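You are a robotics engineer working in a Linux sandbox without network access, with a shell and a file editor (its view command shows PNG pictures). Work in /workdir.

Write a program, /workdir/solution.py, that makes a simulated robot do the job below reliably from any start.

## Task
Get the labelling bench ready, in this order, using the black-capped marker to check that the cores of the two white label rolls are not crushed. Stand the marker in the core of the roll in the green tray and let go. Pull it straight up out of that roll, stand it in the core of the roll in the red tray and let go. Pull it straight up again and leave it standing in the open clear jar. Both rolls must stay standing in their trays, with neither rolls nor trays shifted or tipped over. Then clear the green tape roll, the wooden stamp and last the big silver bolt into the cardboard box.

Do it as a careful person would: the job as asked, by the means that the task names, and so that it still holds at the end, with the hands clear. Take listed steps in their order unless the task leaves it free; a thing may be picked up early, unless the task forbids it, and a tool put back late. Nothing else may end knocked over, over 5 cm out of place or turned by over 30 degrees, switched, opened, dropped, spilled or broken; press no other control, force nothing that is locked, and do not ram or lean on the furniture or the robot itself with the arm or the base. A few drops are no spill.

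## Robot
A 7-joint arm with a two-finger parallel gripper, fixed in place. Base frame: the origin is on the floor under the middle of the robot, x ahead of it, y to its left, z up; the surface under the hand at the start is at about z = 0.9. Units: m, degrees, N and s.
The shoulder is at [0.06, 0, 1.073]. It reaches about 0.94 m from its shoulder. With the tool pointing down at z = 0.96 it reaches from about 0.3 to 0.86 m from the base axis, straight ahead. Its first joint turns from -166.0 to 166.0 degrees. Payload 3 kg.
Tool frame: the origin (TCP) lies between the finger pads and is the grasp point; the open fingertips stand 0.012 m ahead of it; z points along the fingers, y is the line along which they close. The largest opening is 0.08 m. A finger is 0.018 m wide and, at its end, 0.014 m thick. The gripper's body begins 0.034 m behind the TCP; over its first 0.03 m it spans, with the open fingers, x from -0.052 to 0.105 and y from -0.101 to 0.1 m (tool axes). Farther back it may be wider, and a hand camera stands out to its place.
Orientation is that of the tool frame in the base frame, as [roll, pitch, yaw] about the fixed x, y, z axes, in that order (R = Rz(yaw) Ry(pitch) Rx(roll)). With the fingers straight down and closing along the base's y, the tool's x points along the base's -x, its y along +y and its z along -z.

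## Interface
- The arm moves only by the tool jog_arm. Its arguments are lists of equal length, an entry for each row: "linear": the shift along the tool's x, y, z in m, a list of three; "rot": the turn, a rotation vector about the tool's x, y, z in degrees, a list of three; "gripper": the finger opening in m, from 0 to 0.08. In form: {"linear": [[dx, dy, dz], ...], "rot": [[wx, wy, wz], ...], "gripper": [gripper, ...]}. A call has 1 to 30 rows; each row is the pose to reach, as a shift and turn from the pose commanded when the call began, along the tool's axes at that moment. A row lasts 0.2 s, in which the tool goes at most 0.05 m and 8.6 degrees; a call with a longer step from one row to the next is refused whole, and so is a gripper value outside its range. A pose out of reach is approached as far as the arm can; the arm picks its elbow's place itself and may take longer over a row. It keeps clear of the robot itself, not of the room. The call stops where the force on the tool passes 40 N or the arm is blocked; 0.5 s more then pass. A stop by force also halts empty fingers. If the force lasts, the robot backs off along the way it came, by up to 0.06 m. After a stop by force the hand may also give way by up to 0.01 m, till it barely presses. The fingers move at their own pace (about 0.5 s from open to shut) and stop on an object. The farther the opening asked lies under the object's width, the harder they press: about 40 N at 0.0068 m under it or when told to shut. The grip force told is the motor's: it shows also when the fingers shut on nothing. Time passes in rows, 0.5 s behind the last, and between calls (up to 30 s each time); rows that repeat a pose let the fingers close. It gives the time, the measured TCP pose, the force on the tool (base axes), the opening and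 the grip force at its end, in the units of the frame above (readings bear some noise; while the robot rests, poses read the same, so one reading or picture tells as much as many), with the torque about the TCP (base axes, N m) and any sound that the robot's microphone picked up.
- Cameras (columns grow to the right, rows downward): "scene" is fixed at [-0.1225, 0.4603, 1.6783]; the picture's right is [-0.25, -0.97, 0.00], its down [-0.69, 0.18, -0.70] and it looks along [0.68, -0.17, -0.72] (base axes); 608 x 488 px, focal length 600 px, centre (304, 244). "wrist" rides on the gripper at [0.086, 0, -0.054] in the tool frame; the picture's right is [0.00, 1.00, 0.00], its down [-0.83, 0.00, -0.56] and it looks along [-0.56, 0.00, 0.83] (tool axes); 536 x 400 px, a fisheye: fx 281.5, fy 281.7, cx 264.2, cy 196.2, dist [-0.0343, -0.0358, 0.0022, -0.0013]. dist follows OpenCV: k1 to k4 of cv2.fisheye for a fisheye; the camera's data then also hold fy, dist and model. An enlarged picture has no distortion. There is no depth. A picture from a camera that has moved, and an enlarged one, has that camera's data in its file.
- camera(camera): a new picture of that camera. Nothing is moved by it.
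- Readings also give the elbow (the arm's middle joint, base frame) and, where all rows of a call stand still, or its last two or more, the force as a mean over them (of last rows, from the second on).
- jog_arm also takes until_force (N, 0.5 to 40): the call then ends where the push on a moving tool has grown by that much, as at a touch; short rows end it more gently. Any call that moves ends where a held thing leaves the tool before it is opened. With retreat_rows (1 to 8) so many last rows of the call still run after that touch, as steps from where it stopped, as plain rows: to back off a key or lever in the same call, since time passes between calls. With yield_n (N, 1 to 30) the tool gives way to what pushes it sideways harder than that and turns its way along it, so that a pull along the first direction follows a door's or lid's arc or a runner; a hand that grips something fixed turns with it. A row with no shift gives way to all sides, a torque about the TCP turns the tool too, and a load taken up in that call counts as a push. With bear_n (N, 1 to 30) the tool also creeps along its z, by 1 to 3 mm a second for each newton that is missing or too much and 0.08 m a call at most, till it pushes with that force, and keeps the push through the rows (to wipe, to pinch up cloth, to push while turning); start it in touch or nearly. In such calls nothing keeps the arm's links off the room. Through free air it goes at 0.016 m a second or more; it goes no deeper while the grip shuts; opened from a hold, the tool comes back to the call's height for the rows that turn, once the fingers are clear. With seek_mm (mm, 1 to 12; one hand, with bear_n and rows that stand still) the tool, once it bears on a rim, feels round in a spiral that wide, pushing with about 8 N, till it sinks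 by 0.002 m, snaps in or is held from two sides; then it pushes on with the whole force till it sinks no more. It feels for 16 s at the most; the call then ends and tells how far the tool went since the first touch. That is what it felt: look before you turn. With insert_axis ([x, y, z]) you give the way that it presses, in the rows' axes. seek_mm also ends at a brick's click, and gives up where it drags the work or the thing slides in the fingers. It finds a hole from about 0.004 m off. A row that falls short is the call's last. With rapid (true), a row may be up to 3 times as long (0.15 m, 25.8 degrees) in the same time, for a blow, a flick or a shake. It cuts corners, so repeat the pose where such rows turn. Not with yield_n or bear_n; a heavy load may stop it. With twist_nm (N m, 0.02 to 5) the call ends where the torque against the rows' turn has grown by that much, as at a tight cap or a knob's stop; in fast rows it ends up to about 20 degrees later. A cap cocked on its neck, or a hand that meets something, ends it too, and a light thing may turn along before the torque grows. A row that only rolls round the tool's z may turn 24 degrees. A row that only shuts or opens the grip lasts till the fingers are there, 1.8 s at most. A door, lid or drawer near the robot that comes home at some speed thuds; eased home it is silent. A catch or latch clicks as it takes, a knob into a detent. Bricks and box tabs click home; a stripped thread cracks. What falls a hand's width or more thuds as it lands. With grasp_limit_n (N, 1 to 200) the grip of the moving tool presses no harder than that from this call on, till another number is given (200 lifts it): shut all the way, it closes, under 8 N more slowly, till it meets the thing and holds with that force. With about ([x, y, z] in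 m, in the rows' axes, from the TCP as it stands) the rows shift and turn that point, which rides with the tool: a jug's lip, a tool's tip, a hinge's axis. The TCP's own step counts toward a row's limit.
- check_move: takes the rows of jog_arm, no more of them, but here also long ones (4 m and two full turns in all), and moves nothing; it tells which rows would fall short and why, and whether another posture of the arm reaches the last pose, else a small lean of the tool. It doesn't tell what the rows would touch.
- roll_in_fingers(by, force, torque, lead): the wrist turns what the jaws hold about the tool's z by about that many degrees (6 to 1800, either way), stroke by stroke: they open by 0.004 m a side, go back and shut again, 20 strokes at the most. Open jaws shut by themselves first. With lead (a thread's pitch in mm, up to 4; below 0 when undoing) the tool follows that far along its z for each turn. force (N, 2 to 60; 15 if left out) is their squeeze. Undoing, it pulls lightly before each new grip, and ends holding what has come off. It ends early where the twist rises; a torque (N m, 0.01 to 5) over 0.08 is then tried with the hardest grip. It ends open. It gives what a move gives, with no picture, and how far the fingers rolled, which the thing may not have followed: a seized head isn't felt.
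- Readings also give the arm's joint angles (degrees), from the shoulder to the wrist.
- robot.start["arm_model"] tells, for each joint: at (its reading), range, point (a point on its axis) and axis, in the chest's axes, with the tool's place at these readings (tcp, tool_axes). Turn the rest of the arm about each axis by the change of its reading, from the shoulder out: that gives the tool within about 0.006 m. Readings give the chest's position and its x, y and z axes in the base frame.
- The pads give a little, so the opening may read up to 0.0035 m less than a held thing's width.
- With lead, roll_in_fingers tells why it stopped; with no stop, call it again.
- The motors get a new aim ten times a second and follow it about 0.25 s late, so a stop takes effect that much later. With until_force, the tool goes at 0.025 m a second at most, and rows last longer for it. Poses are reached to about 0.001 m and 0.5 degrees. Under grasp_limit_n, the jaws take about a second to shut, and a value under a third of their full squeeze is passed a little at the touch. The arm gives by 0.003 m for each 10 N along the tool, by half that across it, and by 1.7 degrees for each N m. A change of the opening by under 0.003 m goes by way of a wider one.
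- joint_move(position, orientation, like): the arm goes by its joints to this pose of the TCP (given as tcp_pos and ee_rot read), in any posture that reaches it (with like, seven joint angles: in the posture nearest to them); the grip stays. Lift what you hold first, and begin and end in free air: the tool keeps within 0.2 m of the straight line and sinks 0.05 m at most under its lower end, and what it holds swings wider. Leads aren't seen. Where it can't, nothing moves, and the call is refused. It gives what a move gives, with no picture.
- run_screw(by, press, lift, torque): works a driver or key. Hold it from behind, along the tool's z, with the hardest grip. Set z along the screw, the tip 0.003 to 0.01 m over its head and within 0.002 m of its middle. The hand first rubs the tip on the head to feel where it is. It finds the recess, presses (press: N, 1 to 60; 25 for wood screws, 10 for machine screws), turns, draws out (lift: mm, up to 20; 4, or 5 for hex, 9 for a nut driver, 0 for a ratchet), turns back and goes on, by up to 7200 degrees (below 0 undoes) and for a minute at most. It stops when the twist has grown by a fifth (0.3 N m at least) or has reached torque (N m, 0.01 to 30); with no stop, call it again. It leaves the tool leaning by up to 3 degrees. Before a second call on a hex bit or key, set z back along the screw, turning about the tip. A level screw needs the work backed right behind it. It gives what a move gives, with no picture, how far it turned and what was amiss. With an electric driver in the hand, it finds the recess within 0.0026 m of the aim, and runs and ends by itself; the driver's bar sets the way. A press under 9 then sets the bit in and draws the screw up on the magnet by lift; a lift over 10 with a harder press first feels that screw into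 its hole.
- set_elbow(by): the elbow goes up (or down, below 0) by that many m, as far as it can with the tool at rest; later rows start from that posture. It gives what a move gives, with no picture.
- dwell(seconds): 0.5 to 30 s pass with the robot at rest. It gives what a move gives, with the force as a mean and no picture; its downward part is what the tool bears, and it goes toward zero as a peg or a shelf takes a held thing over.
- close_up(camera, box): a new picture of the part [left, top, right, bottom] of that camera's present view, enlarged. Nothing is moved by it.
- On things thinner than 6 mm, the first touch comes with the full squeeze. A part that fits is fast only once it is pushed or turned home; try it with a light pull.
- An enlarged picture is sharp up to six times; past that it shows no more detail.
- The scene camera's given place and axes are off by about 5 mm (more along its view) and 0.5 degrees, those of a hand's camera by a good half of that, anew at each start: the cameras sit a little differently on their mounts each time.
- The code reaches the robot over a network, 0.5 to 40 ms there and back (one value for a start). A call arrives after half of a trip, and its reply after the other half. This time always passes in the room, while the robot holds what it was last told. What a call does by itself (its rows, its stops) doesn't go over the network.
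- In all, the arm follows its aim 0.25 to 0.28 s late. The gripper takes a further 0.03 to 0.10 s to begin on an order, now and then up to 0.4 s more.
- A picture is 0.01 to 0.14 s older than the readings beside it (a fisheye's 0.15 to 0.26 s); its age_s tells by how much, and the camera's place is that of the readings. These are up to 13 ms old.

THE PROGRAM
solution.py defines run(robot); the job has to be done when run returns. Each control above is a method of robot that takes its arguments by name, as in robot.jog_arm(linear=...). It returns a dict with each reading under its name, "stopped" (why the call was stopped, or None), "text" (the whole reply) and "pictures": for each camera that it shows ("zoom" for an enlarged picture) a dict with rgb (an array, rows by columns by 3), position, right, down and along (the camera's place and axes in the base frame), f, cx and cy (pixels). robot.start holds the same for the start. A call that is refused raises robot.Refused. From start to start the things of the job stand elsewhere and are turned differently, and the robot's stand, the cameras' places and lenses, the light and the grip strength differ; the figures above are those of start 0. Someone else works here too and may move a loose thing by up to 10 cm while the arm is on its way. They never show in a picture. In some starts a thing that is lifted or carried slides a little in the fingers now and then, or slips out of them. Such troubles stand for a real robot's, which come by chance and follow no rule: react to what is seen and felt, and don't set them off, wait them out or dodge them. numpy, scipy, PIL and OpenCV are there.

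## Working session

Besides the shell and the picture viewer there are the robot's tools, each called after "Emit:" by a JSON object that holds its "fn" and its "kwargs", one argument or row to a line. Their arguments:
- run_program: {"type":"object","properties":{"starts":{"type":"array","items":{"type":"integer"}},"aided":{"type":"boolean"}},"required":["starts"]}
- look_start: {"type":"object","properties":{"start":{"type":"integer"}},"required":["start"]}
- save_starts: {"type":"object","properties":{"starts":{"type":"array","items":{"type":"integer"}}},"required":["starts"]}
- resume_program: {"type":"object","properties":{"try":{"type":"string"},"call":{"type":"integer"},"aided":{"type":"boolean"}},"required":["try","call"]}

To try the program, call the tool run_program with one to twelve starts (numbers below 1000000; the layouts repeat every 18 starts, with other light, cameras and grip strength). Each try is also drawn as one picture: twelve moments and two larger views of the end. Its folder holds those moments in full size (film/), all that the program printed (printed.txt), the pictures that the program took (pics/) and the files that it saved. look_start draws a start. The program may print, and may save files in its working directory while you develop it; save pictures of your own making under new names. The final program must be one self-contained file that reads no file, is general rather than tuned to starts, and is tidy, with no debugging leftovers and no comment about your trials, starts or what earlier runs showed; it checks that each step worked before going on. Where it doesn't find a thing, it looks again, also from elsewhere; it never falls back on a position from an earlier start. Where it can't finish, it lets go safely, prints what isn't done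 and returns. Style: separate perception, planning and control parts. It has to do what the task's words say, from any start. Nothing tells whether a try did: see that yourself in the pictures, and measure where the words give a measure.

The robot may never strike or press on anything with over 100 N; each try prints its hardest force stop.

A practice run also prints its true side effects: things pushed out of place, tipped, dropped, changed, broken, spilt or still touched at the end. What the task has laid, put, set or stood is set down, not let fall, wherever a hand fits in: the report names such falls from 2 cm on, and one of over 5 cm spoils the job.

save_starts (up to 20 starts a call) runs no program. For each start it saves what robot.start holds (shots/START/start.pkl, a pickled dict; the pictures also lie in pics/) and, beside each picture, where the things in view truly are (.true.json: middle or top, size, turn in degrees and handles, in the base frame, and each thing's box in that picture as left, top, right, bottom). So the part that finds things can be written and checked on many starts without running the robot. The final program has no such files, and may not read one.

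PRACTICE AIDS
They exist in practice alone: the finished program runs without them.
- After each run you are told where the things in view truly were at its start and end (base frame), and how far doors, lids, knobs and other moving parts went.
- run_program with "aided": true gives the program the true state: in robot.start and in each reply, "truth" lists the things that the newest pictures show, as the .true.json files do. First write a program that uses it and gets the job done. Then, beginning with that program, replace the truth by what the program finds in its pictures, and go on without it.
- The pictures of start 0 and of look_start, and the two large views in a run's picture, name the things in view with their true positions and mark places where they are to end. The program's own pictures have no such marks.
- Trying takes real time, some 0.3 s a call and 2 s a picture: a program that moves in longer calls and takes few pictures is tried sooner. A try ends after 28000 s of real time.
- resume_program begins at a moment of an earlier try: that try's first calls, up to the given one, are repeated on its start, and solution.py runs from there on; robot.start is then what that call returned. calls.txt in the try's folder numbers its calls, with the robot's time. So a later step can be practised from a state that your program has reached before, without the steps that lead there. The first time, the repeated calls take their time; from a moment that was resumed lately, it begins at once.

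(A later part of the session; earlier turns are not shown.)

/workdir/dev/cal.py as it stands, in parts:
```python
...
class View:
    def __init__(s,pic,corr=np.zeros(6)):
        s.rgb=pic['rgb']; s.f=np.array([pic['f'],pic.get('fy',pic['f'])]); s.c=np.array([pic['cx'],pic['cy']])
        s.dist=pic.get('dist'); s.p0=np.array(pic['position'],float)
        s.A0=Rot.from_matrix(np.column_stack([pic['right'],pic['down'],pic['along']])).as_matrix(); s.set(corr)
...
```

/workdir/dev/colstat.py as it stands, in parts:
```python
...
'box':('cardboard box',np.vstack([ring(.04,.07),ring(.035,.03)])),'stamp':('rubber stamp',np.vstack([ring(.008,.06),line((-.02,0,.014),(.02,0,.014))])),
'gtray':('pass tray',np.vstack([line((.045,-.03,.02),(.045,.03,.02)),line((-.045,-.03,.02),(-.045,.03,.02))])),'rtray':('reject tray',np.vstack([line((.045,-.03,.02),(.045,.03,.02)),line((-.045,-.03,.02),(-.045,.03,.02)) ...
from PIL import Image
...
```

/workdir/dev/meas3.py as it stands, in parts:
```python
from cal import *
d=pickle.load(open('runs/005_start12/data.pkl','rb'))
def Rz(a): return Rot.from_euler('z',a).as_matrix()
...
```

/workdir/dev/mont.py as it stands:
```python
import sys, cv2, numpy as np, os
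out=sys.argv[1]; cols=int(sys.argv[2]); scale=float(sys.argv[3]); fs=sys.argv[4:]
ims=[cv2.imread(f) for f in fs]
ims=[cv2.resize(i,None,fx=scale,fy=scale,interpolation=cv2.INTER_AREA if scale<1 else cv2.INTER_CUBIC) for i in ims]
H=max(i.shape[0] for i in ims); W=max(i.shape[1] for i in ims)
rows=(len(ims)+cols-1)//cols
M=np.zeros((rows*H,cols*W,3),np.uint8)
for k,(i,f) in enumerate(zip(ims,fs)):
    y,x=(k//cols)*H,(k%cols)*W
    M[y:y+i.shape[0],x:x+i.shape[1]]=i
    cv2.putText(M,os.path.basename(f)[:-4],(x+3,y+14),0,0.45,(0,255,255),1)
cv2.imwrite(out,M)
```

```bash
mkdir -p /workdir/src; cd /workdir; cat > src/a_geometry.py <<'EOF'
"""Gets the labelling bench ready.

The marker is stood in the roll in the green tray, then in the roll in the red tray, then in the
jar; after that the tape, the stamp and the bolt go into the cardboard box.

The parts, in order: geometry, shapes, perception, planning, control, the job. Lengths are in
metres, and angles are in radians unless they are named as degrees.
"""
import functools
import itertools
from dataclasses import dataclass, field

import cv2
import numpy as np
from scipy.ndimage import map_coordinates
from scipy.optimize import least_squares, minimize
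from scipy.spatial import ConvexHull, cKDTree
from scipy.spatial.transform import Rotation

# ==================================================================================================
# Geometry
# ==================================================================================================

X, Y, UP = np.eye(3)
NOMINAL_BENCH = 0.9


class Setback(Exception):
    """A step did not work out as planned; it may be tried again after a new look."""


class Pose:
    """A place p and an orientation R, whose columns are the frame's axes."""

    def __init__(self, p=(0, 0, 0), R=np.eye(3)):
        self.p, self.R = np.array(p, float), np.array(R, float)

    def __matmul__(self, other):
        return Pose(self.apply(other.p), self.R @ other.R)

    def apply(self, points):
        return np.asarray(points) @ self.R.T + self.p

    def local(self, points):
        return (np.asarray(points) - self.p) @ self.R

    def inverse(self):
        return Pose(-self.p @ self.R, self.R.T)

    def shifted(self, by):
        return Pose(self.p + by, self.R)

    def at_height(self, z):
        return Pose([self.p[0], self.p[1], z], self.R)


def turn(rotvec):
    return cv2.Rodrigues(np.array(rotvec, float))[0]


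def rotvec(R):
    return Rotation.from_matrix(R).as_rotvec()


def unit(v):
    return v / (np.linalg.norm(v, axis=-1, keepdims=True) + 1e-12)


def wrap(angle):
    return (angle + np.pi) % (2 * np.pi) - np.pi


def heading(v):
    return np.arctan2(v[1], v[0])


def swing(a, b):
    """The rotation vector of the shortest turn from direction a to direction b."""
    axis = np.cross(a, b)
    return unit(axis) * np.arctan2(np.linalg.norm(axis), a @ b)


def angle_between(A, B):
    return np.arccos(np.clip((np.trace(A.T @ B) - 1) / 2, -1, 1))


def full_circle(count):
    return np.arange(count) * 2 * np.pi / count


def tool_down(yaw, lean=0.0):
    """Fingers down with the camera's side toward yaw; a lean above 0 raises the camera."""
    return turn(UP * yaw) @ np.diag([1.0, -1.0, -1.0]) @ turn(Y * lean)


def circle(radius, z, count=20):
    angles = full_circle(count)
    return np.column_stack([radius * np.cos(angles), radius * np.sin(angles), np.full(count, z)])


def drum(radius, low, high):
    return np.vstack([circle(radius, low), circle(radius, high)])


def ball(radius, z):
    return np.vstack([circle(radius * np.cos(a), z + radius * np.sin(a), 12)
                      for a in np.radians([-75, -45, -15, 15, 45, 75])])


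def block(xs, ys, zs):
    return np.array(list(itertools.product(xs, ys, zs)), float)


def surface_points(corners, spacing=0.002):
    """Points spread over the surface of the convex hull of some corners."""
    points = []
    for a, b, c in corners[ConvexHull(corners, qhull_options="QJ").simplices]:
        n = int(max(np.linalg.norm(b - a), np.linalg.norm(c - a)) / spacing) + 1
        i, j = np.triu_indices(n + 1)
        points.append(a + np.outer(i / n, b - a) + np.outer((n - j) / n, c - a))
    points = np.vstack(points)
    return points[np.unique(np.round(points / spacing), axis=0, return_index=True)[1]]


def top_points(points, cell=0.004):
    """Of all the points over each cell of the bench, the highest."""
    points = points[np.argsort(-points[:, 2])]
    cells = np.round(points[:, :2] / cell) @ [1, 1e5]
    return points[np.unique(cells, return_index=True)[1]]


# ==================================================================================================
# Shapes of the things and of the hand
# ==================================================================================================

@dataclass
class Shape:
    """Convex parts, each with the colour that it shows (None: any), drawn in this order."""
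    parts: list
    level: float                    # height over the bench at which views from above agree best
    period: int = 360               # degrees of yaw after which it looks the same; 0 if round
    rests: list = field(default_factory=lambda: [Pose()])   # the ways it can rest on the bench
    least_match: float = 0.5
    solid: list = None              # the parts that the hand must avoid, if other than those seen

    @functools.cached_property
    def corners(self):
        return np.vstack(self.solid or [corners for _, corners in self.parts])

    @functools.cached_property
    def surface(self):
        return np.vstack([surface_points(c) for c in self.solid or [c for _, c in self.parts]])

    @functools.cached_property
    def colours(self):
        return list(dict.fromkeys(colour for colour, _ in self.parts if colour))


@dataclass
class Thing:
    shape: Shape
    pose: Pose
    match: float = 1.0

    @property
    def parts(self):
        return [(colour, self.pose.apply(corners)) for colour, corners in self.shape.parts]

    @property
    def middle(self):
        corners = self.shape.corners
        return self.pose.apply((corners.min(0) + corners.max(0)) / 2)

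    @functools.cached_property
    def top(self):
        return top_points(self.pose.apply(self.shape.surface))


def resting(parts, rotation):
    """The pose of some parts that are turned and then set on the origin."""
    corners = np.vstack([corners for _, corners in parts]) @ rotation.T
    middle = (corners.min(0) + corners.max(0)) / 2
    return Pose([-middle[0], -middle[1], -corners[:, 2].min()], rotation)


def box_sides():
    """The four walls and the four flaps of the cardboard box."""
    sides = []
    for out, half, quarter_turns in ((0.064, 0.0465, 0), (0.0465, 0.064, 1),
                                     (0.064, 0.0465, 2), (0.0465, 0.064, 3)):
        wall = block([out - 0.003, out], [-half, half], [0, 0.05])
        flap = block([out - 0.003, out], [0.002 - half, half - 0.002], [0.05, BOX_TOP])
        flap[flap[:, 2] > 0.06, 0] += 0.0115
        sides += [side @ turn(UP * quarter_turns * np.pi / 2).T for side in (wall, flap)]
    return sides


def tray_shape(colour):
    tray = block([-0.0525, 0.0525], [-0.0375, 0.0375], [0, 0.028])
    return Shape([(colour, tray), (None, drum(0.033, 0, ROLL_TOP))], 0.02, 180, solid=[tray])


# The marker's and the bolt's z runs along them: from tail to cap, and from tip to head.
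MARKER_LENGTH, TAIL_END, CAP_START = 0.135, 0.0085, 0.0865
BARREL_RADIUS, CAP_RADIUS = 0.008, 0.009
ROLL_RADIUS, CORE_EDGE, ROLL_TOP, TRAY_FLOOR = 0.030, 0.0135, 0.062, 0.004
JAR_RING, JAR_TOP, JAR_FLOOR = 0.0665, 0.083, 0.003
BOX_INSIDE, BOX_FLOOR, BOX_TOP = np.array([0.061, 0.0435]), 0.003, 0.088
KNOB_HEIGHT = 0.061

MARKER_PARTS = [("dark", drum(BARREL_RADIUS, 0, TAIL_END)),
                ("white", drum(BARREL_RADIUS, TAIL_END, CAP_START)),
                ("dark", drum(CAP_RADIUS, CAP_START, MARKER_LENGTH))]
BOLT_PARTS = [("grey", drum(0.005, 0, 0.051)), ("grey", drum(0.009, 0.051, 0.058))]
STAMP_PARTS = [("brown", block([-0.030, 0.030], [-0.014, 0.014], [0.002, 0.018])),
               ("brown", drum(0.009, 0.018, 0.05)), ("brown", ball(0.017, KNOB_HEIGHT))]
TAPE_PARTS = [("green", drum(0.031, 0, 0.019)), ("not green", circle(0.017, 0.019))]
ROLL = Shape([("cream", circle(ROLL_RADIUS, ROLL_TOP)), ("not cream", circle(CORE_EDGE, ROLL_TOP))],
             ROLL_TOP, 0, solid=[drum(ROLL_RADIUS, 0, ROLL_TOP)])

SHAPES = {
    "green tray": tray_shape("green"),
    "red tray": tray_shape("red"),
    "green roll": ROLL,
    "red roll": ROLL,
    "jar": Shape([("blue", circle(0.0325, JAR_RING, 32)), (None, circle(0.028, JAR_RING, 32)),
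                  ("not blue", circle(0.025, JAR_RING))],
                 JAR_RING, 0, least_match=0.3, solid=[drum(0.038, 0, JAR_TOP)]),
    "box": Shape([("brown", corners) for corners in
                  box_sides() + [block([-0.064, 0.064], [-0.0465, 0.0465], [0, BOX_FLOOR])]],
                 0.05, 180, solid=box_sides()),
    "marker": Shape(MARKER_PARTS, 0.009, rests=[resting(MARKER_PARTS, turn(Y * np.pi / 2))],
                    least_match=0.4),
    "tape": Shape(TAPE_PARTS, 0.017, 0),
    "stamp": Shape(STAMP_PARTS, 0.02, 180, least_match=0.45),
    "bolt": Shape(BOLT_PARTS, 0.007, rests=[resting(BOLT_PARTS, turn(Y * np.radians(86)))],
                  least_match=0.35),
}

OPEN, FINGERTIP, FINGER_HALF_WIDTH = 0.08, 0.012, 0.009
CAMERA_PLACE = np.array([0.086, 0.0, -0.055])
HAND_BODY = [((-0.021, 0.021), (-0.102, 0.102), (-0.070, -0.034)),      # palm
             ((-0.031, 0.031), (-0.102, 0.102), (-0.115, -0.070)),      # housing
             ((-0.045, 0.045), (-0.102, 0.102), (-0.160, -0.105)),      # flange and handle
             ((-0.048, 0.048), (-0.048, 0.048), (-0.290, -0.160)),      # last link
             ((-0.052, -0.021), (-0.018, 0.018), (-0.078, -0.034)),     # block opposite the camera
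             ((0.075, 0.108), (-0.014, 0.014), (-0.078, -0.040)),       # camera
             ((0.031, 0.080), (-0.008, 0.008), (-0.095, -0.060))]       # camera's stalk


def finger_spans(opening):
    """Both fingers as boxes in the tool frame: (x span, y span, z span) each."""
    spans, gap = [], opening / 2
    for side in (-1, 1):
        spans.append(((-FINGER_HALF_WIDTH, FINGER_HALF_WIDTH),
                      sorted([side * gap, side * (gap + 0.015)]), (-0.012, FINGERTIP)))
        spans.append(((-0.011, 0.011),
                      sorted([side * (gap + 0.005), side * (gap + 0.028)]), (-0.034, -0.010)))
    return spans


EOF
cat > src/b_perception.py <<'EOF'
# ==================================================================================================
# Perception: pictures and colours
# ==================================================================================================

def ramp(value, zero, one):
    return np.clip((value - zero) / (one - zero), 0, 1)


def colour_maps(rgb):
    """How well each pixel shows each colour, from 0 to 1, judged against the bench's wood."""
    logs = np.log(cv2.GaussianBlur(rgb.astype(np.float32), (0, 0), 0.7) + 6)
    tones = np.dstack([logs[..., 0] - logs[..., 1], logs[..., 1] - logs[..., 2], logs.mean(2)])
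    wood = np.array([0.14, 0.23, 4.9], np.float32)
    for tolerance in ([0.09, 0.13, 0.9], [0.05, 0.08, 0.7]):
        woody = (np.abs(tones - wood) < tolerance).all(2)
        if woody.mean() > 0.02:
            wood = np.median(tones[woody], axis=0)
    red, yellow, light = np.moveaxis(tones - wood, 2, 0)
    paleness = -(0.11 * red + 0.19 * yellow) / 0.048        # 0 on wood, 1 on white, grey or black
    maps = {"green": ramp(red, -0.16, -0.34) * ramp(yellow, -0.12, -0.02),
            "red": ramp(red - yellow, 0.25, 0.5),
            "blue": ramp(red + yellow, -0.33, -0.55) * ramp(yellow, -0.1, -0.2)}
    plain = (1 - maps["green"]) * (1 - maps["red"]) * ramp(red + yellow, -0.9, -0.6)
    maps["brown"] = ramp(red + yellow, 0.1, 0.26) * ramp(red, 0.03, 0.09) * plain
    maps["grey"] = ramp(paleness, 0.25, 0.65) * plain
    maps["white"] = maps["grey"] * ramp(light, -0.7, -0.35)
    maps["dark"] = ramp(light + 0.6 * (1 - np.clip(paleness, 0, 1)), -0.3, -0.7) * plain
    maps["cream"] = ramp(red, -0.03, -0.07) * ramp(light, -0.35, -0.05) * plain
    maps["wood"] = ramp(np.abs(red), 0.09, 0.05) * ramp(np.abs(yellow - 0.02), 0.15, 0.09)
    for colour in ("green", "blue", "cream"):
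        maps["not " + colour] = 1 - maps[colour]
    return maps


class Grid:
    """Square cells on a level plane round a middle."""

    def __init__(self, middle, reach, cell, z):
        self.cell, self.z, self.size = cell, z, 2 * int(reach / cell) + 1
        self.origin = np.array(middle[:2]) - cell * (self.size // 2)

    @functools.cached_property
    def points(self):
        return self.place(np.dstack(np.meshgrid(np.arange(self.size), np.arange(self.size))))

    def place(self, cells):
        xy = self.origin + self.cell * np.asarray(cells)
        return np.concatenate([xy, np.full_like(xy[..., :1], self.z)], axis=-1)

    def cells(self, points):
        return (points[..., :2] - self.origin) / self.cell


def fill_hull(image, points, value):
    hull = cv2.convexHull(np.round(np.clip(points, -2e4, 2e4) * 16).astype(np.int32))
    cv2.fillConvexPoly(image, hull, value, cv2.LINE_8, 4)


def disc(radius):
    return cv2.getStructuringElement(cv2.MORPH_ELLIPSE, (2 * radius + 1, 2 * radius + 1))


class View:
    """A picture with its camera's geometry; mount corrects how the camera sits on the hand."""

    def __init__(self, picture, mount=Pose(), tool=None, opening=OPEN):
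        self.rgb, self.tool, self.opening = picture["rgb"], tool, opening
        self.focal = np.array([picture["f"], picture.get("fy", picture["f"])])
        self.centre = np.array([picture["cx"], picture["cy"]])
        self.fisheye = picture.get("dist")
        axes = np.column_stack([picture["right"], picture["down"], picture["along"]])
        self.given = Pose(picture["position"], Rotation.from_matrix(axes).as_matrix())
        self.camera = self.given @ mount

    @functools.cached_property
    def colours(self):
        return colour_maps(self.rgb)

    @functools.cached_property
    def clear(self):
        """1 where the picture shows the room, 0 on the hand and on the lens's dark rim."""
        clear = np.ones(self.rgb.shape[:2], np.uint8)
        if self.fisheye is not None:
            rows, columns = np.indices(clear.shape)
            clear &= np.hypot(columns - self.centre[0], rows - self.centre[1]) < 0.92 * self.focal[0]
            for xs, ys, zs in finger_spans(self.opening) + HAND_BODY[:1]:
                points = block(xs, np.linspace(*ys, 15), zs)
                outline = self.project(self.tool.apply(points)).reshape(2, 15, 2, 2)
                for i in range(14):
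                    fill_hull(clear, outline[:, i:i + 2].reshape(-1, 2), 0)
        return cv2.erode(clear, disc(4), borderValue=0).astype(np.float32)

    def _stretch(self, angle):
        return 1 + np.polyval([*self.fisheye[::-1], 0], angle ** 2)

    def project(self, points):
        local = self.camera.local(points)
        if self.fisheye is None:
            return self.centre + self.focal * local[..., :2] / np.maximum(local[..., 2:], 1e-3)
        across = np.linalg.norm(local[..., :2], axis=-1, keepdims=True) + 1e-12
        angle = np.minimum(np.arctan2(across, local[..., 2:]), 1.3)
        return self.centre + self.focal * local[..., :2] * angle * self._stretch(angle) / across

    def cast(self, points, z):
        """Where the lines of sight through the points meet a level plane."""
        rays = points - self.camera.p
        return self.camera.p + rays * (z - self.camera.p[2]) / np.minimum(rays[..., 2:], -1e-3)

    def top_views(self, images, grid):
        """Images of this view as they would look painted on a grid."""
        pixels = self.project(grid.points).astype(np.float32)
        return [cv2.remap(image, pixels, None, cv2.INTER_LINEAR) for image in images]

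    def weight(self, points):
        """How finely this view resolves the bench at the points."""
        rays = self.camera.p - points
        return np.maximum(rays[..., 2], 0) / np.linalg.norm(rays, axis=-1) ** 3

    def unhidden(self, things):
        """The clear part of the picture without what these things cover."""
        covered = np.zeros(self.clear.shape, np.uint8)
        for thing in things:
            for corners in thing.shape.solid or [corners for _, corners in thing.shape.parts]:
                points = thing.pose.apply(corners)
                if self.camera.local(points)[:, 2].min() > 0.01:
                    fill_hull(covered, self.project(points), 1)
        return self.clear * (1 - cv2.dilate(covered, disc(2)))


# ==================================================================================================
# Perception: the hand camera's mount and the bench's height, from the wood's grain
# ==================================================================================================

PATCH, SEARCH = 13, 11


def grain(view, grid):
    """The wood's pattern from above, and where whole patches of it are to be seen."""
    wood = cv2.morphologyEx(view.colours["wood"], cv2.MORPH_CLOSE, disc(2)) * view.clear
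    light, wood = view.top_views([np.log(view.rgb.astype(np.float32).mean(2) + 4), wood], grid)
    pattern = cv2.GaussianBlur(light, (0, 0), 1) - cv2.GaussianBlur(light, (0, 0), 4)
    whole = cv2.erode(np.uint8(wood > 0.5), np.ones((2 * PATCH + 9,) * 2), borderValue=0)
    border = PATCH + SEARCH
    return pattern, np.pad(whole[border:-border, border:-border], border)


def patch_shift(first, second, x, y):
    """How far the patch of one pattern at (x, y) lies shifted in another; None if unsure."""
    def around(image, reach):
        return image[y - reach:y + reach + 1, x - reach:x + reach + 1]
    likeness = cv2.matchTemplate(around(second, PATCH + SEARCH), around(first, PATCH),
                                 cv2.TM_CCOEFF_NORMED).astype(float)
    j, i = np.unravel_index(likeness.argmax(), likeness.shape)
    if likeness[j, i] < 0.7 or min(i, j) == 0 or max(i, j) == 2 * SEARCH:
        return None
    peak = likeness[j - 1:j + 2, i - 1:i + 2]
    slope = np.array([peak[1, 2] - peak[1, 0], peak[2, 1] - peak[0, 1]]) / 2
    mixed = (peak[0, 0] + peak[2, 2] - peak[0, 2] - peak[2, 0]) / 4
    bend = np.array([[np.diff(peak[1], 2)[0], mixed], [mixed, np.diff(peak[:, 1], 2)[0]]])
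    if np.linalg.eigvalsh(bend).max() > -0.005:
        return None
    return np.array([i, j]) - SEARCH - np.linalg.solve(bend, slope)


def calibrate(views, middle):
    """The mount correction and bench height under which the views agree on the wood's grain."""
    grid = Grid(middle, 0.42, 0.00125, NOMINAL_BENCH)
    grains = [grain(view, grid) for view in views]
    sightings = []
    for (a, (first, in_a)), (b, (second, in_b)) in itertools.combinations(zip(views, grains), 2):
        spots = cv2.goodFeaturesToTrack(first, 60, 0.02, 16, mask=in_a & in_b, blockSize=13)
        for x, y in [] if spots is None else spots[:, 0].astype(int):
            shift = patch_shift(first, second, x, y)
            if shift is not None:
                sightings.append([(view.given.p, view.given.R, view.camera.local(grid.place(cell)))
                                  for view, cell in ((a, [x, y]), (b, shift + [x, y]))])
    if len(sightings) < 30:
        return Pose(), NOMINAL_BENCH
    places, axes, rays = (np.array([[side[k] for side in pair] for pair in sightings])
                          for k in range(3))
    expected_error = np.array([0.005] * 3 + [0.01] * 3 + [0.003])

    def disagreement(x):
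        origins = places + axes @ x[:3]
        along = np.einsum("nsij,nsj->nsi", axes @ turn(x[3:6]), rays)
        spots = origins + along * (NOMINAL_BENCH + x[6] - origins[..., 2:]) / along[..., 2:]
        return np.append((spots[:, 0, :2] - spots[:, 1, :2]) / 0.0005, x / expected_error)

    x = least_squares(disagreement, np.zeros(7), loss="soft_l1", x_scale=1e-3).x
    return Pose(x[:3], turn(x[3:6])), NOMINAL_BENCH + x[6]


# ==================================================================================================
# Perception: finding things by their colours and outlines
# ==================================================================================================

def draw_parts(shape, pose, size, to_cells):
    """A picture of a shape: 0 round it, k on its k-th colour and 255 where any colour will do."""
    labels = np.zeros((size, size), np.uint8)
    for colour, corners in shape.parts:
        label = shape.colours.index(colour) + 1 if colour else 255
        fill_hull(labels, to_cells(pose.apply(corners)), label)
    return labels


def surround(labels, width):
    return (cv2.dilate(np.uint8(labels > 0), disc(width)) > 0) & (labels == 0)


def rough_poses(views, masks, shape, bench, near, reach, count):
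    """The best few poses of a shape on the bench, from a joint top view of the views."""
    size = np.linalg.norm(np.ptp(shape.corners, axis=0)) / 2 + 0.015
    grid = Grid(near, reach + size, 0.002, bench + shape.level)
    total = 0
    for view, mask in zip(views, masks):
        images = [view.colours[colour] * mask for colour in shape.colours] + [mask]
        total = total + np.array(view.top_views(images, grid)) * view.weight(grid.points)
    joint = np.float32(total[:-1] / (total[-1] + 1e-3))
    within = np.linalg.norm(grid.points[..., :2] - near[:2], axis=2) <= reach
    stencil = Grid([0, 0], size, grid.cell, 0)
    found = []
    for rest, degrees in itertools.product(shape.rests, range(0, shape.period or 1, 10)):
        pose = Pose(R=turn(UP * np.radians(degrees))) @ rest
        labels = draw_parts(shape, pose, stencil.size, stencil.cells)
        ring, scores = surround(labels, 5), []
        for k, colour in enumerate(shape.colours):
            kernel = (labels == k + 1) / max(1, np.sum(labels == k + 1))
            if not colour.startswith("not"):
                kernel -= 0.7 * ring / ring.sum()
            scores.append(cv2.filter2D(joint[k], -1, np.float32(kernel)))
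        score = (np.mean(scores, axis=0) + np.min(scores, axis=0)) * within
        for _ in range(2):
            _, best, _, cell = cv2.minMaxLoc(score)
            found.append((best, pose.shifted([*grid.place(cell)[:2], bench])))
            cv2.circle(score, cell, 15, 0, -1)
    poses = []
    for score, pose in sorted(found, key=lambda entry: -entry[0]):
        if score > 0.2 and all(np.linalg.norm(pose.p - other.p) > 0.025
                               or angle_between(pose.R, other.R) > 0.8 for other in poses):
            poses.append(pose)
        if len(poses) == count:
            break
    return poses


class OutlineFit:
    """Compares a shape's outline with the colours that some views show near a pose."""

    def __init__(self, views, masks, shape, pose):
        self.shape, self.start, self.middle = shape, pose, Thing(shape, pose).middle
        self.layers, corners = [], pose.apply(shape.corners)
        for view, mask in zip(views, masks):
            if view.camera.p[2] < corners[:, 2].max() + 0.02:
                continue
            reach = np.abs(view.cast(corners, self.middle[2]) - self.middle).max() + 0.025
            grid = Grid(self.middle, reach, reach / 90, self.middle[2])
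            *colours, seen = view.top_views(
                [view.colours[colour] * mask for colour in shape.colours] + [mask], grid)
            weight = view.weight(self.middle) * grid.cell ** 2
            self.layers.append((view, grid, np.array(colours) * weight, seen * weight, weight))

    def _drawn(self, pose):
        for view, grid, *images in self.layers:
            yield draw_parts(self.shape, pose, grid.size,
                             lambda points: grid.cells(view.cast(points, grid.z))), grid, *images

    def overlap(self, pose):
        """The area that shows its right colour, less the area that does not."""
        return sum(np.sum((2 * image - seen)[labels == k + 1])
                   for labels, _, colours, seen, _ in self._drawn(pose)
                   for k, image in enumerate(colours))

    def match(self, pose):
        """Near 1 if every part shows its colour and the surround does not; 0 if out of sight."""
        sums = np.full((len(self.shape.colours), 4), 1e-12)
        most_seen = 0
        for labels, grid, colours, seen, weight in self._drawn(pose):
            ring = surround(labels, max(2, round(0.008 / grid.cell)))
            most_seen = max(most_seen, seen[labels > 0].mean() / weight if labels.any() else 0)
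            for k, image in enumerate(colours):
                part = labels == k + 1
                sums[k] += image[part].sum(), seen[part].sum(), image[ring].sum(), seen[ring].sum()
        stands_out = [not colour.startswith("not") for colour in self.shape.colours]
        scores = sums[:, 0] / (sums[:, 1] + 1e-9) - 0.7 * sums[:, 2] / sums[:, 3] * stands_out
        return scores.min() if most_seen > 0.45 else 0.0

    def best(self, motions):
        """The best fit that the motions (rows of a shift and a turn, as first steps) allow."""
        def moved(amounts):
            motion = amounts @ motions
            rotation = turn(motion[3:])
            return Pose(self.middle + motion[:3] - rotation @ self.middle, rotation) @ self.start

        amounts = np.zeros(len(motions))
        for step in (1.0, -0.4):
            simplex = amounts + step * np.eye(len(motions) + 1, len(motions), -1)
            amounts = minimize(lambda a: -self.overlap(moved(a)), amounts, method="Nelder-Mead",
                               options={"initial_simplex": simplex, "xatol": 0.05, "fatol": 1,
                                        "maxfev": 40 * len(motions)}).x
        return Thing(self.shape, moved(amounts), self.match(moved(amounts)))


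MOTIONS = np.diag([0.004, 0.004, 0.004, 0.1, 0.1, 0.1])


def find_on_bench(views, shape, bench, near, reach, others=()):
    """The thing of this shape that rests within reach of a place, or None."""
    masks = [view.unhidden(others) for view in views]
    motions = MOTIONS[[0, 1, 5] if shape.period else [0, 1]]
    fits = [OutlineFit(views, masks, shape, pose).best(motions)
            for pose in rough_poses(views, masks, shape, bench, near, reach, 3)]
    best = max(fits, key=lambda thing: thing.match, default=None)
    return best if best and best.match >= shape.least_match else None


def survey_bench(views, bench, middle, things):
    """The top points of whatever large and grey stands on the bench, and the bare bench's."""
    grid = Grid(middle, 0.7, 0.008, bench)
    greys = [cv2.morphologyEx(np.maximum(view.colours["grey"], view.colours["dark"]),
                              cv2.MORPH_CLOSE, disc(2)) for view in views]
    masks = [view.unhidden(things) for view in views]

    def share(images, z):
        level = Grid(middle, 0.7, grid.cell, z)
        shown, seen = np.sum([view.top_views([image * mask, mask], level)
                              for view, image, mask in zip(views, images, masks)], axis=0)
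        return shown, seen

    wood, seen = share([view.colours["wood"] for view in views], bench)
    bare = cv2.morphologyEx(np.uint8((wood > 0.6 * seen) & (seen > 0.9)), cv2.MORPH_OPEN, disc(2))
    if not bare.any():
        raise Setback("the bench is not in sight")
    _, regions = cv2.connectedComponents(cv2.dilate(bare, disc(4)))
    bare &= regions == np.bincount(regions[bare > 0]).argmax()
    on_bench = np.zeros_like(bare)
    fill_hull(on_bench, np.argwhere(bare)[:, ::-1], 1)
    grey, seen = share(greys, bench)
    standing = np.uint8((seen - grey < 0.5) & (seen > 0.5)) & cv2.erode(on_bench, disc(1))
    standing = cv2.morphologyEx(standing, cv2.MORPH_OPEN, disc(3)) > 0
    heights = np.zeros(standing.shape)
    for height in np.arange(0.02, 0.31, 0.02):
        heights[standing] = height
        grey, seen = share(greys, bench + height)
        standing &= seen - grey < 0.5
    tops = grid.points + heights[..., None] * UP
    return tops[heights > 0], grid.points[bare > 0]


EOF
cat > dev/load.py <<'EOF'
import os
os.environ['OMP_NUM_THREADS']='1'; os.environ['OPENBLAS_NUM_THREADS']='1'
import glob,sys,pickle,time,json
exec(compile(''.join(open(f).read() for f in sorted(glob.glob('/workdir/src/*.py'))),'/workdir/dev/all.py','exec'))
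open('/workdir/dev/all.py','w').write(''.join(open(f).read() for f in sorted(glob.glob('/workdir/src/*.py'))))
cv2.setNumThreads(1)
TN={'green tray':'pass tray','red tray':'reject tray','green roll':'pass tray','red roll':'reject tray','jar':'sample jar','box':'cardboard box','marker':'marker pen','tape':'insulating tape','stamp':'rubber stamp','bolt':'bolt'}
def err(name,th,t):
    if th is None: return f'{name}: NONE'
    ax=th.pose.R[:,2] if name in('marker','bolt') else th.pose.R[:,0]
    if name=='bolt': ax=-ax
    per=th.shape.period
    dy=(np.degrees(heading(ax))-t['yaw']+per/2)%per-per/2 if per else 0
    e=(th.middle-t['centre'])*1e3
    return f'{name}: {e[0]:.1f},{e[1]:.1f},{dy:.0f}d m{th.match:.2f}'
EOF
cat > dev/t1.py <<'EOF'
from load import *
for run in sys.argv[1:]:
    d=pickle.load(open(run+'/data.pkl','rb')); T=d['T']; g=np.array(T['pass tray']['centre'])
    mk=lambda k,m=Pose():View(d[k]['pic'],m,Pose(*d[k]['pose']))
    t=time.time(); m,b=calibrate([mk(k) for k in ['s0','s1','s2','s3']],g); print(time.time()-t,m.p*1e3,np.degrees(rotvec(m.R)),b)
    t=time.time(); m,b=calibrate([mk(k) for k in ['s0','s1','s2','s3','c0','c1','c2']],g); print(time.time()-t,m.p*1e3,np.degrees(rotvec(m.R)),b)
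    V=[mk(k,m) for k in ['s0','s1','s2','s3']]
    W={}
    for n,s in SHAPES.items():
        t=time.time()
        if 'roll' in n: th=find_on_bench(V,s,b,W[n.replace('roll','tray')].middle,0.03)
        else: th=find_on_bench(V,s,b,g,0.5,W.values())
        print(err(n,th,T[TN[n]]),round(time.time()-t,1),end=' | ')
        if n in d or TN[n] in d and 'tray' not in TN[n]:
            th2=find_on_bench([mk(TN[n],m)],s,b,np.array(T[TN[n]]['centre']),0.12,W.values()); print(err(n,th2,T[TN[n]]),end='')
        print()
        if th: W[n]=th
    t=time.time(); tops,bare=survey_bench(V,b,g,W.values()); print(time.time()-t)
    im=np.zeros((400,400,3),np.uint8); G=Grid(g,0.7,0.0035,0)
    for p in bare: cv2.circle(im,tuple(G.cells(p).astype(int)),1,(60,120,160),-1)
    for p in np.vstack([tops]+[w.top for w in W.values()]): cv2.circle(im,tuple(G.cells(p).astype(int)),1,(255,int((p[2]-0.9)*850),0),-1)
    c=V[0].colours
    cv2.imwrite(f'pics/{run[-1]}.png',np.hstack([im[::-1],(V[0].rgb[...,::-1]*(0.5+0.5*V[0].clear[...,None])).astype(np.uint8),(np.dstack([c['grey'],c['cream'],c['brown']])*255).astype(np.uint8)]))
EOF
python3 dev/t1.py runs/004_start0 runs/004_start3; python3 dev/mont.py pics/a.png 1 1 pics/0.png pics/3.png
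```

```text
0.877133846282959 [ 0.83773473  0.1869261  -3.23655746] [ 0.25656868  0.03394207 -0.04030009] 0.8999190045833955
1.61586332321167 [ 0.20857436 -0.27266857 -4.50570624] [ 0.14633782  0.09496259 -0.031688  ] 0.9009528313764362
green tray: -0.6,1.8,1d m0.72 1.4 | 
red tray: 0.3,0.6,-0d m0.75 1.2 | 
green roll: -0.7,-0.6,0d m0.76 0.3 | 
red roll: -0.5,-0.6,0d m0.83 0.2 | 
jar: 0.5,-0.9,0d m0.40 0.7 | jar: 0.4,-0.2,0d m0.80
box: 2.3,0.6,-1d m0.89 2.1 | box: -0.2,-0.3,-0d m0.92
marker: -0.1,-2.9,-0d m0.56 3.0 | marker: 0.4,-2.3,-0d m0.79
tape: 0.3,-0.7,0d m0.66 0.7 | tape: -0.2,-0.0,0d m0.72
stamp: 0.4,0.0,1d m0.83 1.2 | stamp: 0.5,0.2,4d m0.86
bolt: -0.7,-2.2,1d m0.66 1.6 | bolt: 2.6,0.0,-178d m0.69
0.41301488876342773
0.8918557167053223 [ 0.80480632  0.67789352 -5.63465181] [ 0.2078673  -0.17461791 -0.1418756 ] 0.9013569618604659
1.90328049659729 [ 0.49045139 -0.08326071 -6.0260005 ] [ 0.11773424 -0.14953474 -0.14111813] 0.9014861994318779
green tray: 2.1,0.2,-0d m0.79 1.4 | 
red tray: 0.7,0.6,0d m0.79 1.2 | 
green roll: 0.6,-0.5,0d m0.79 0.2 | 
red roll: 0.8,-0.4,0d m0.88 0.2 | 
jar: 0.8,-0.7,0d m0.54 0.6 | jar: 0.1,-0.4,0d m0.83
box: 0.4,-0.1,1d m0.92 2.4 | box: -1.3,-1.5,0d m0.93
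marker: -0.2,-1.2,-1d m0.66 2.7 | marker: 0.1,-2.0,-1d m0.71
tape: 1.8,-0.2,0d m0.72 0.6 | tape: 1.0,0.2,0d m0.76
stamp: -0.2,-0.4,0d m0.86 1.1 | stamp: -1.0,-0.7,2d m0.87
bolt: -66.3,614.2,19d m0.63 1.4 | bolt: 3.3,1.9,2d m0.67
0.3706040382385254
```

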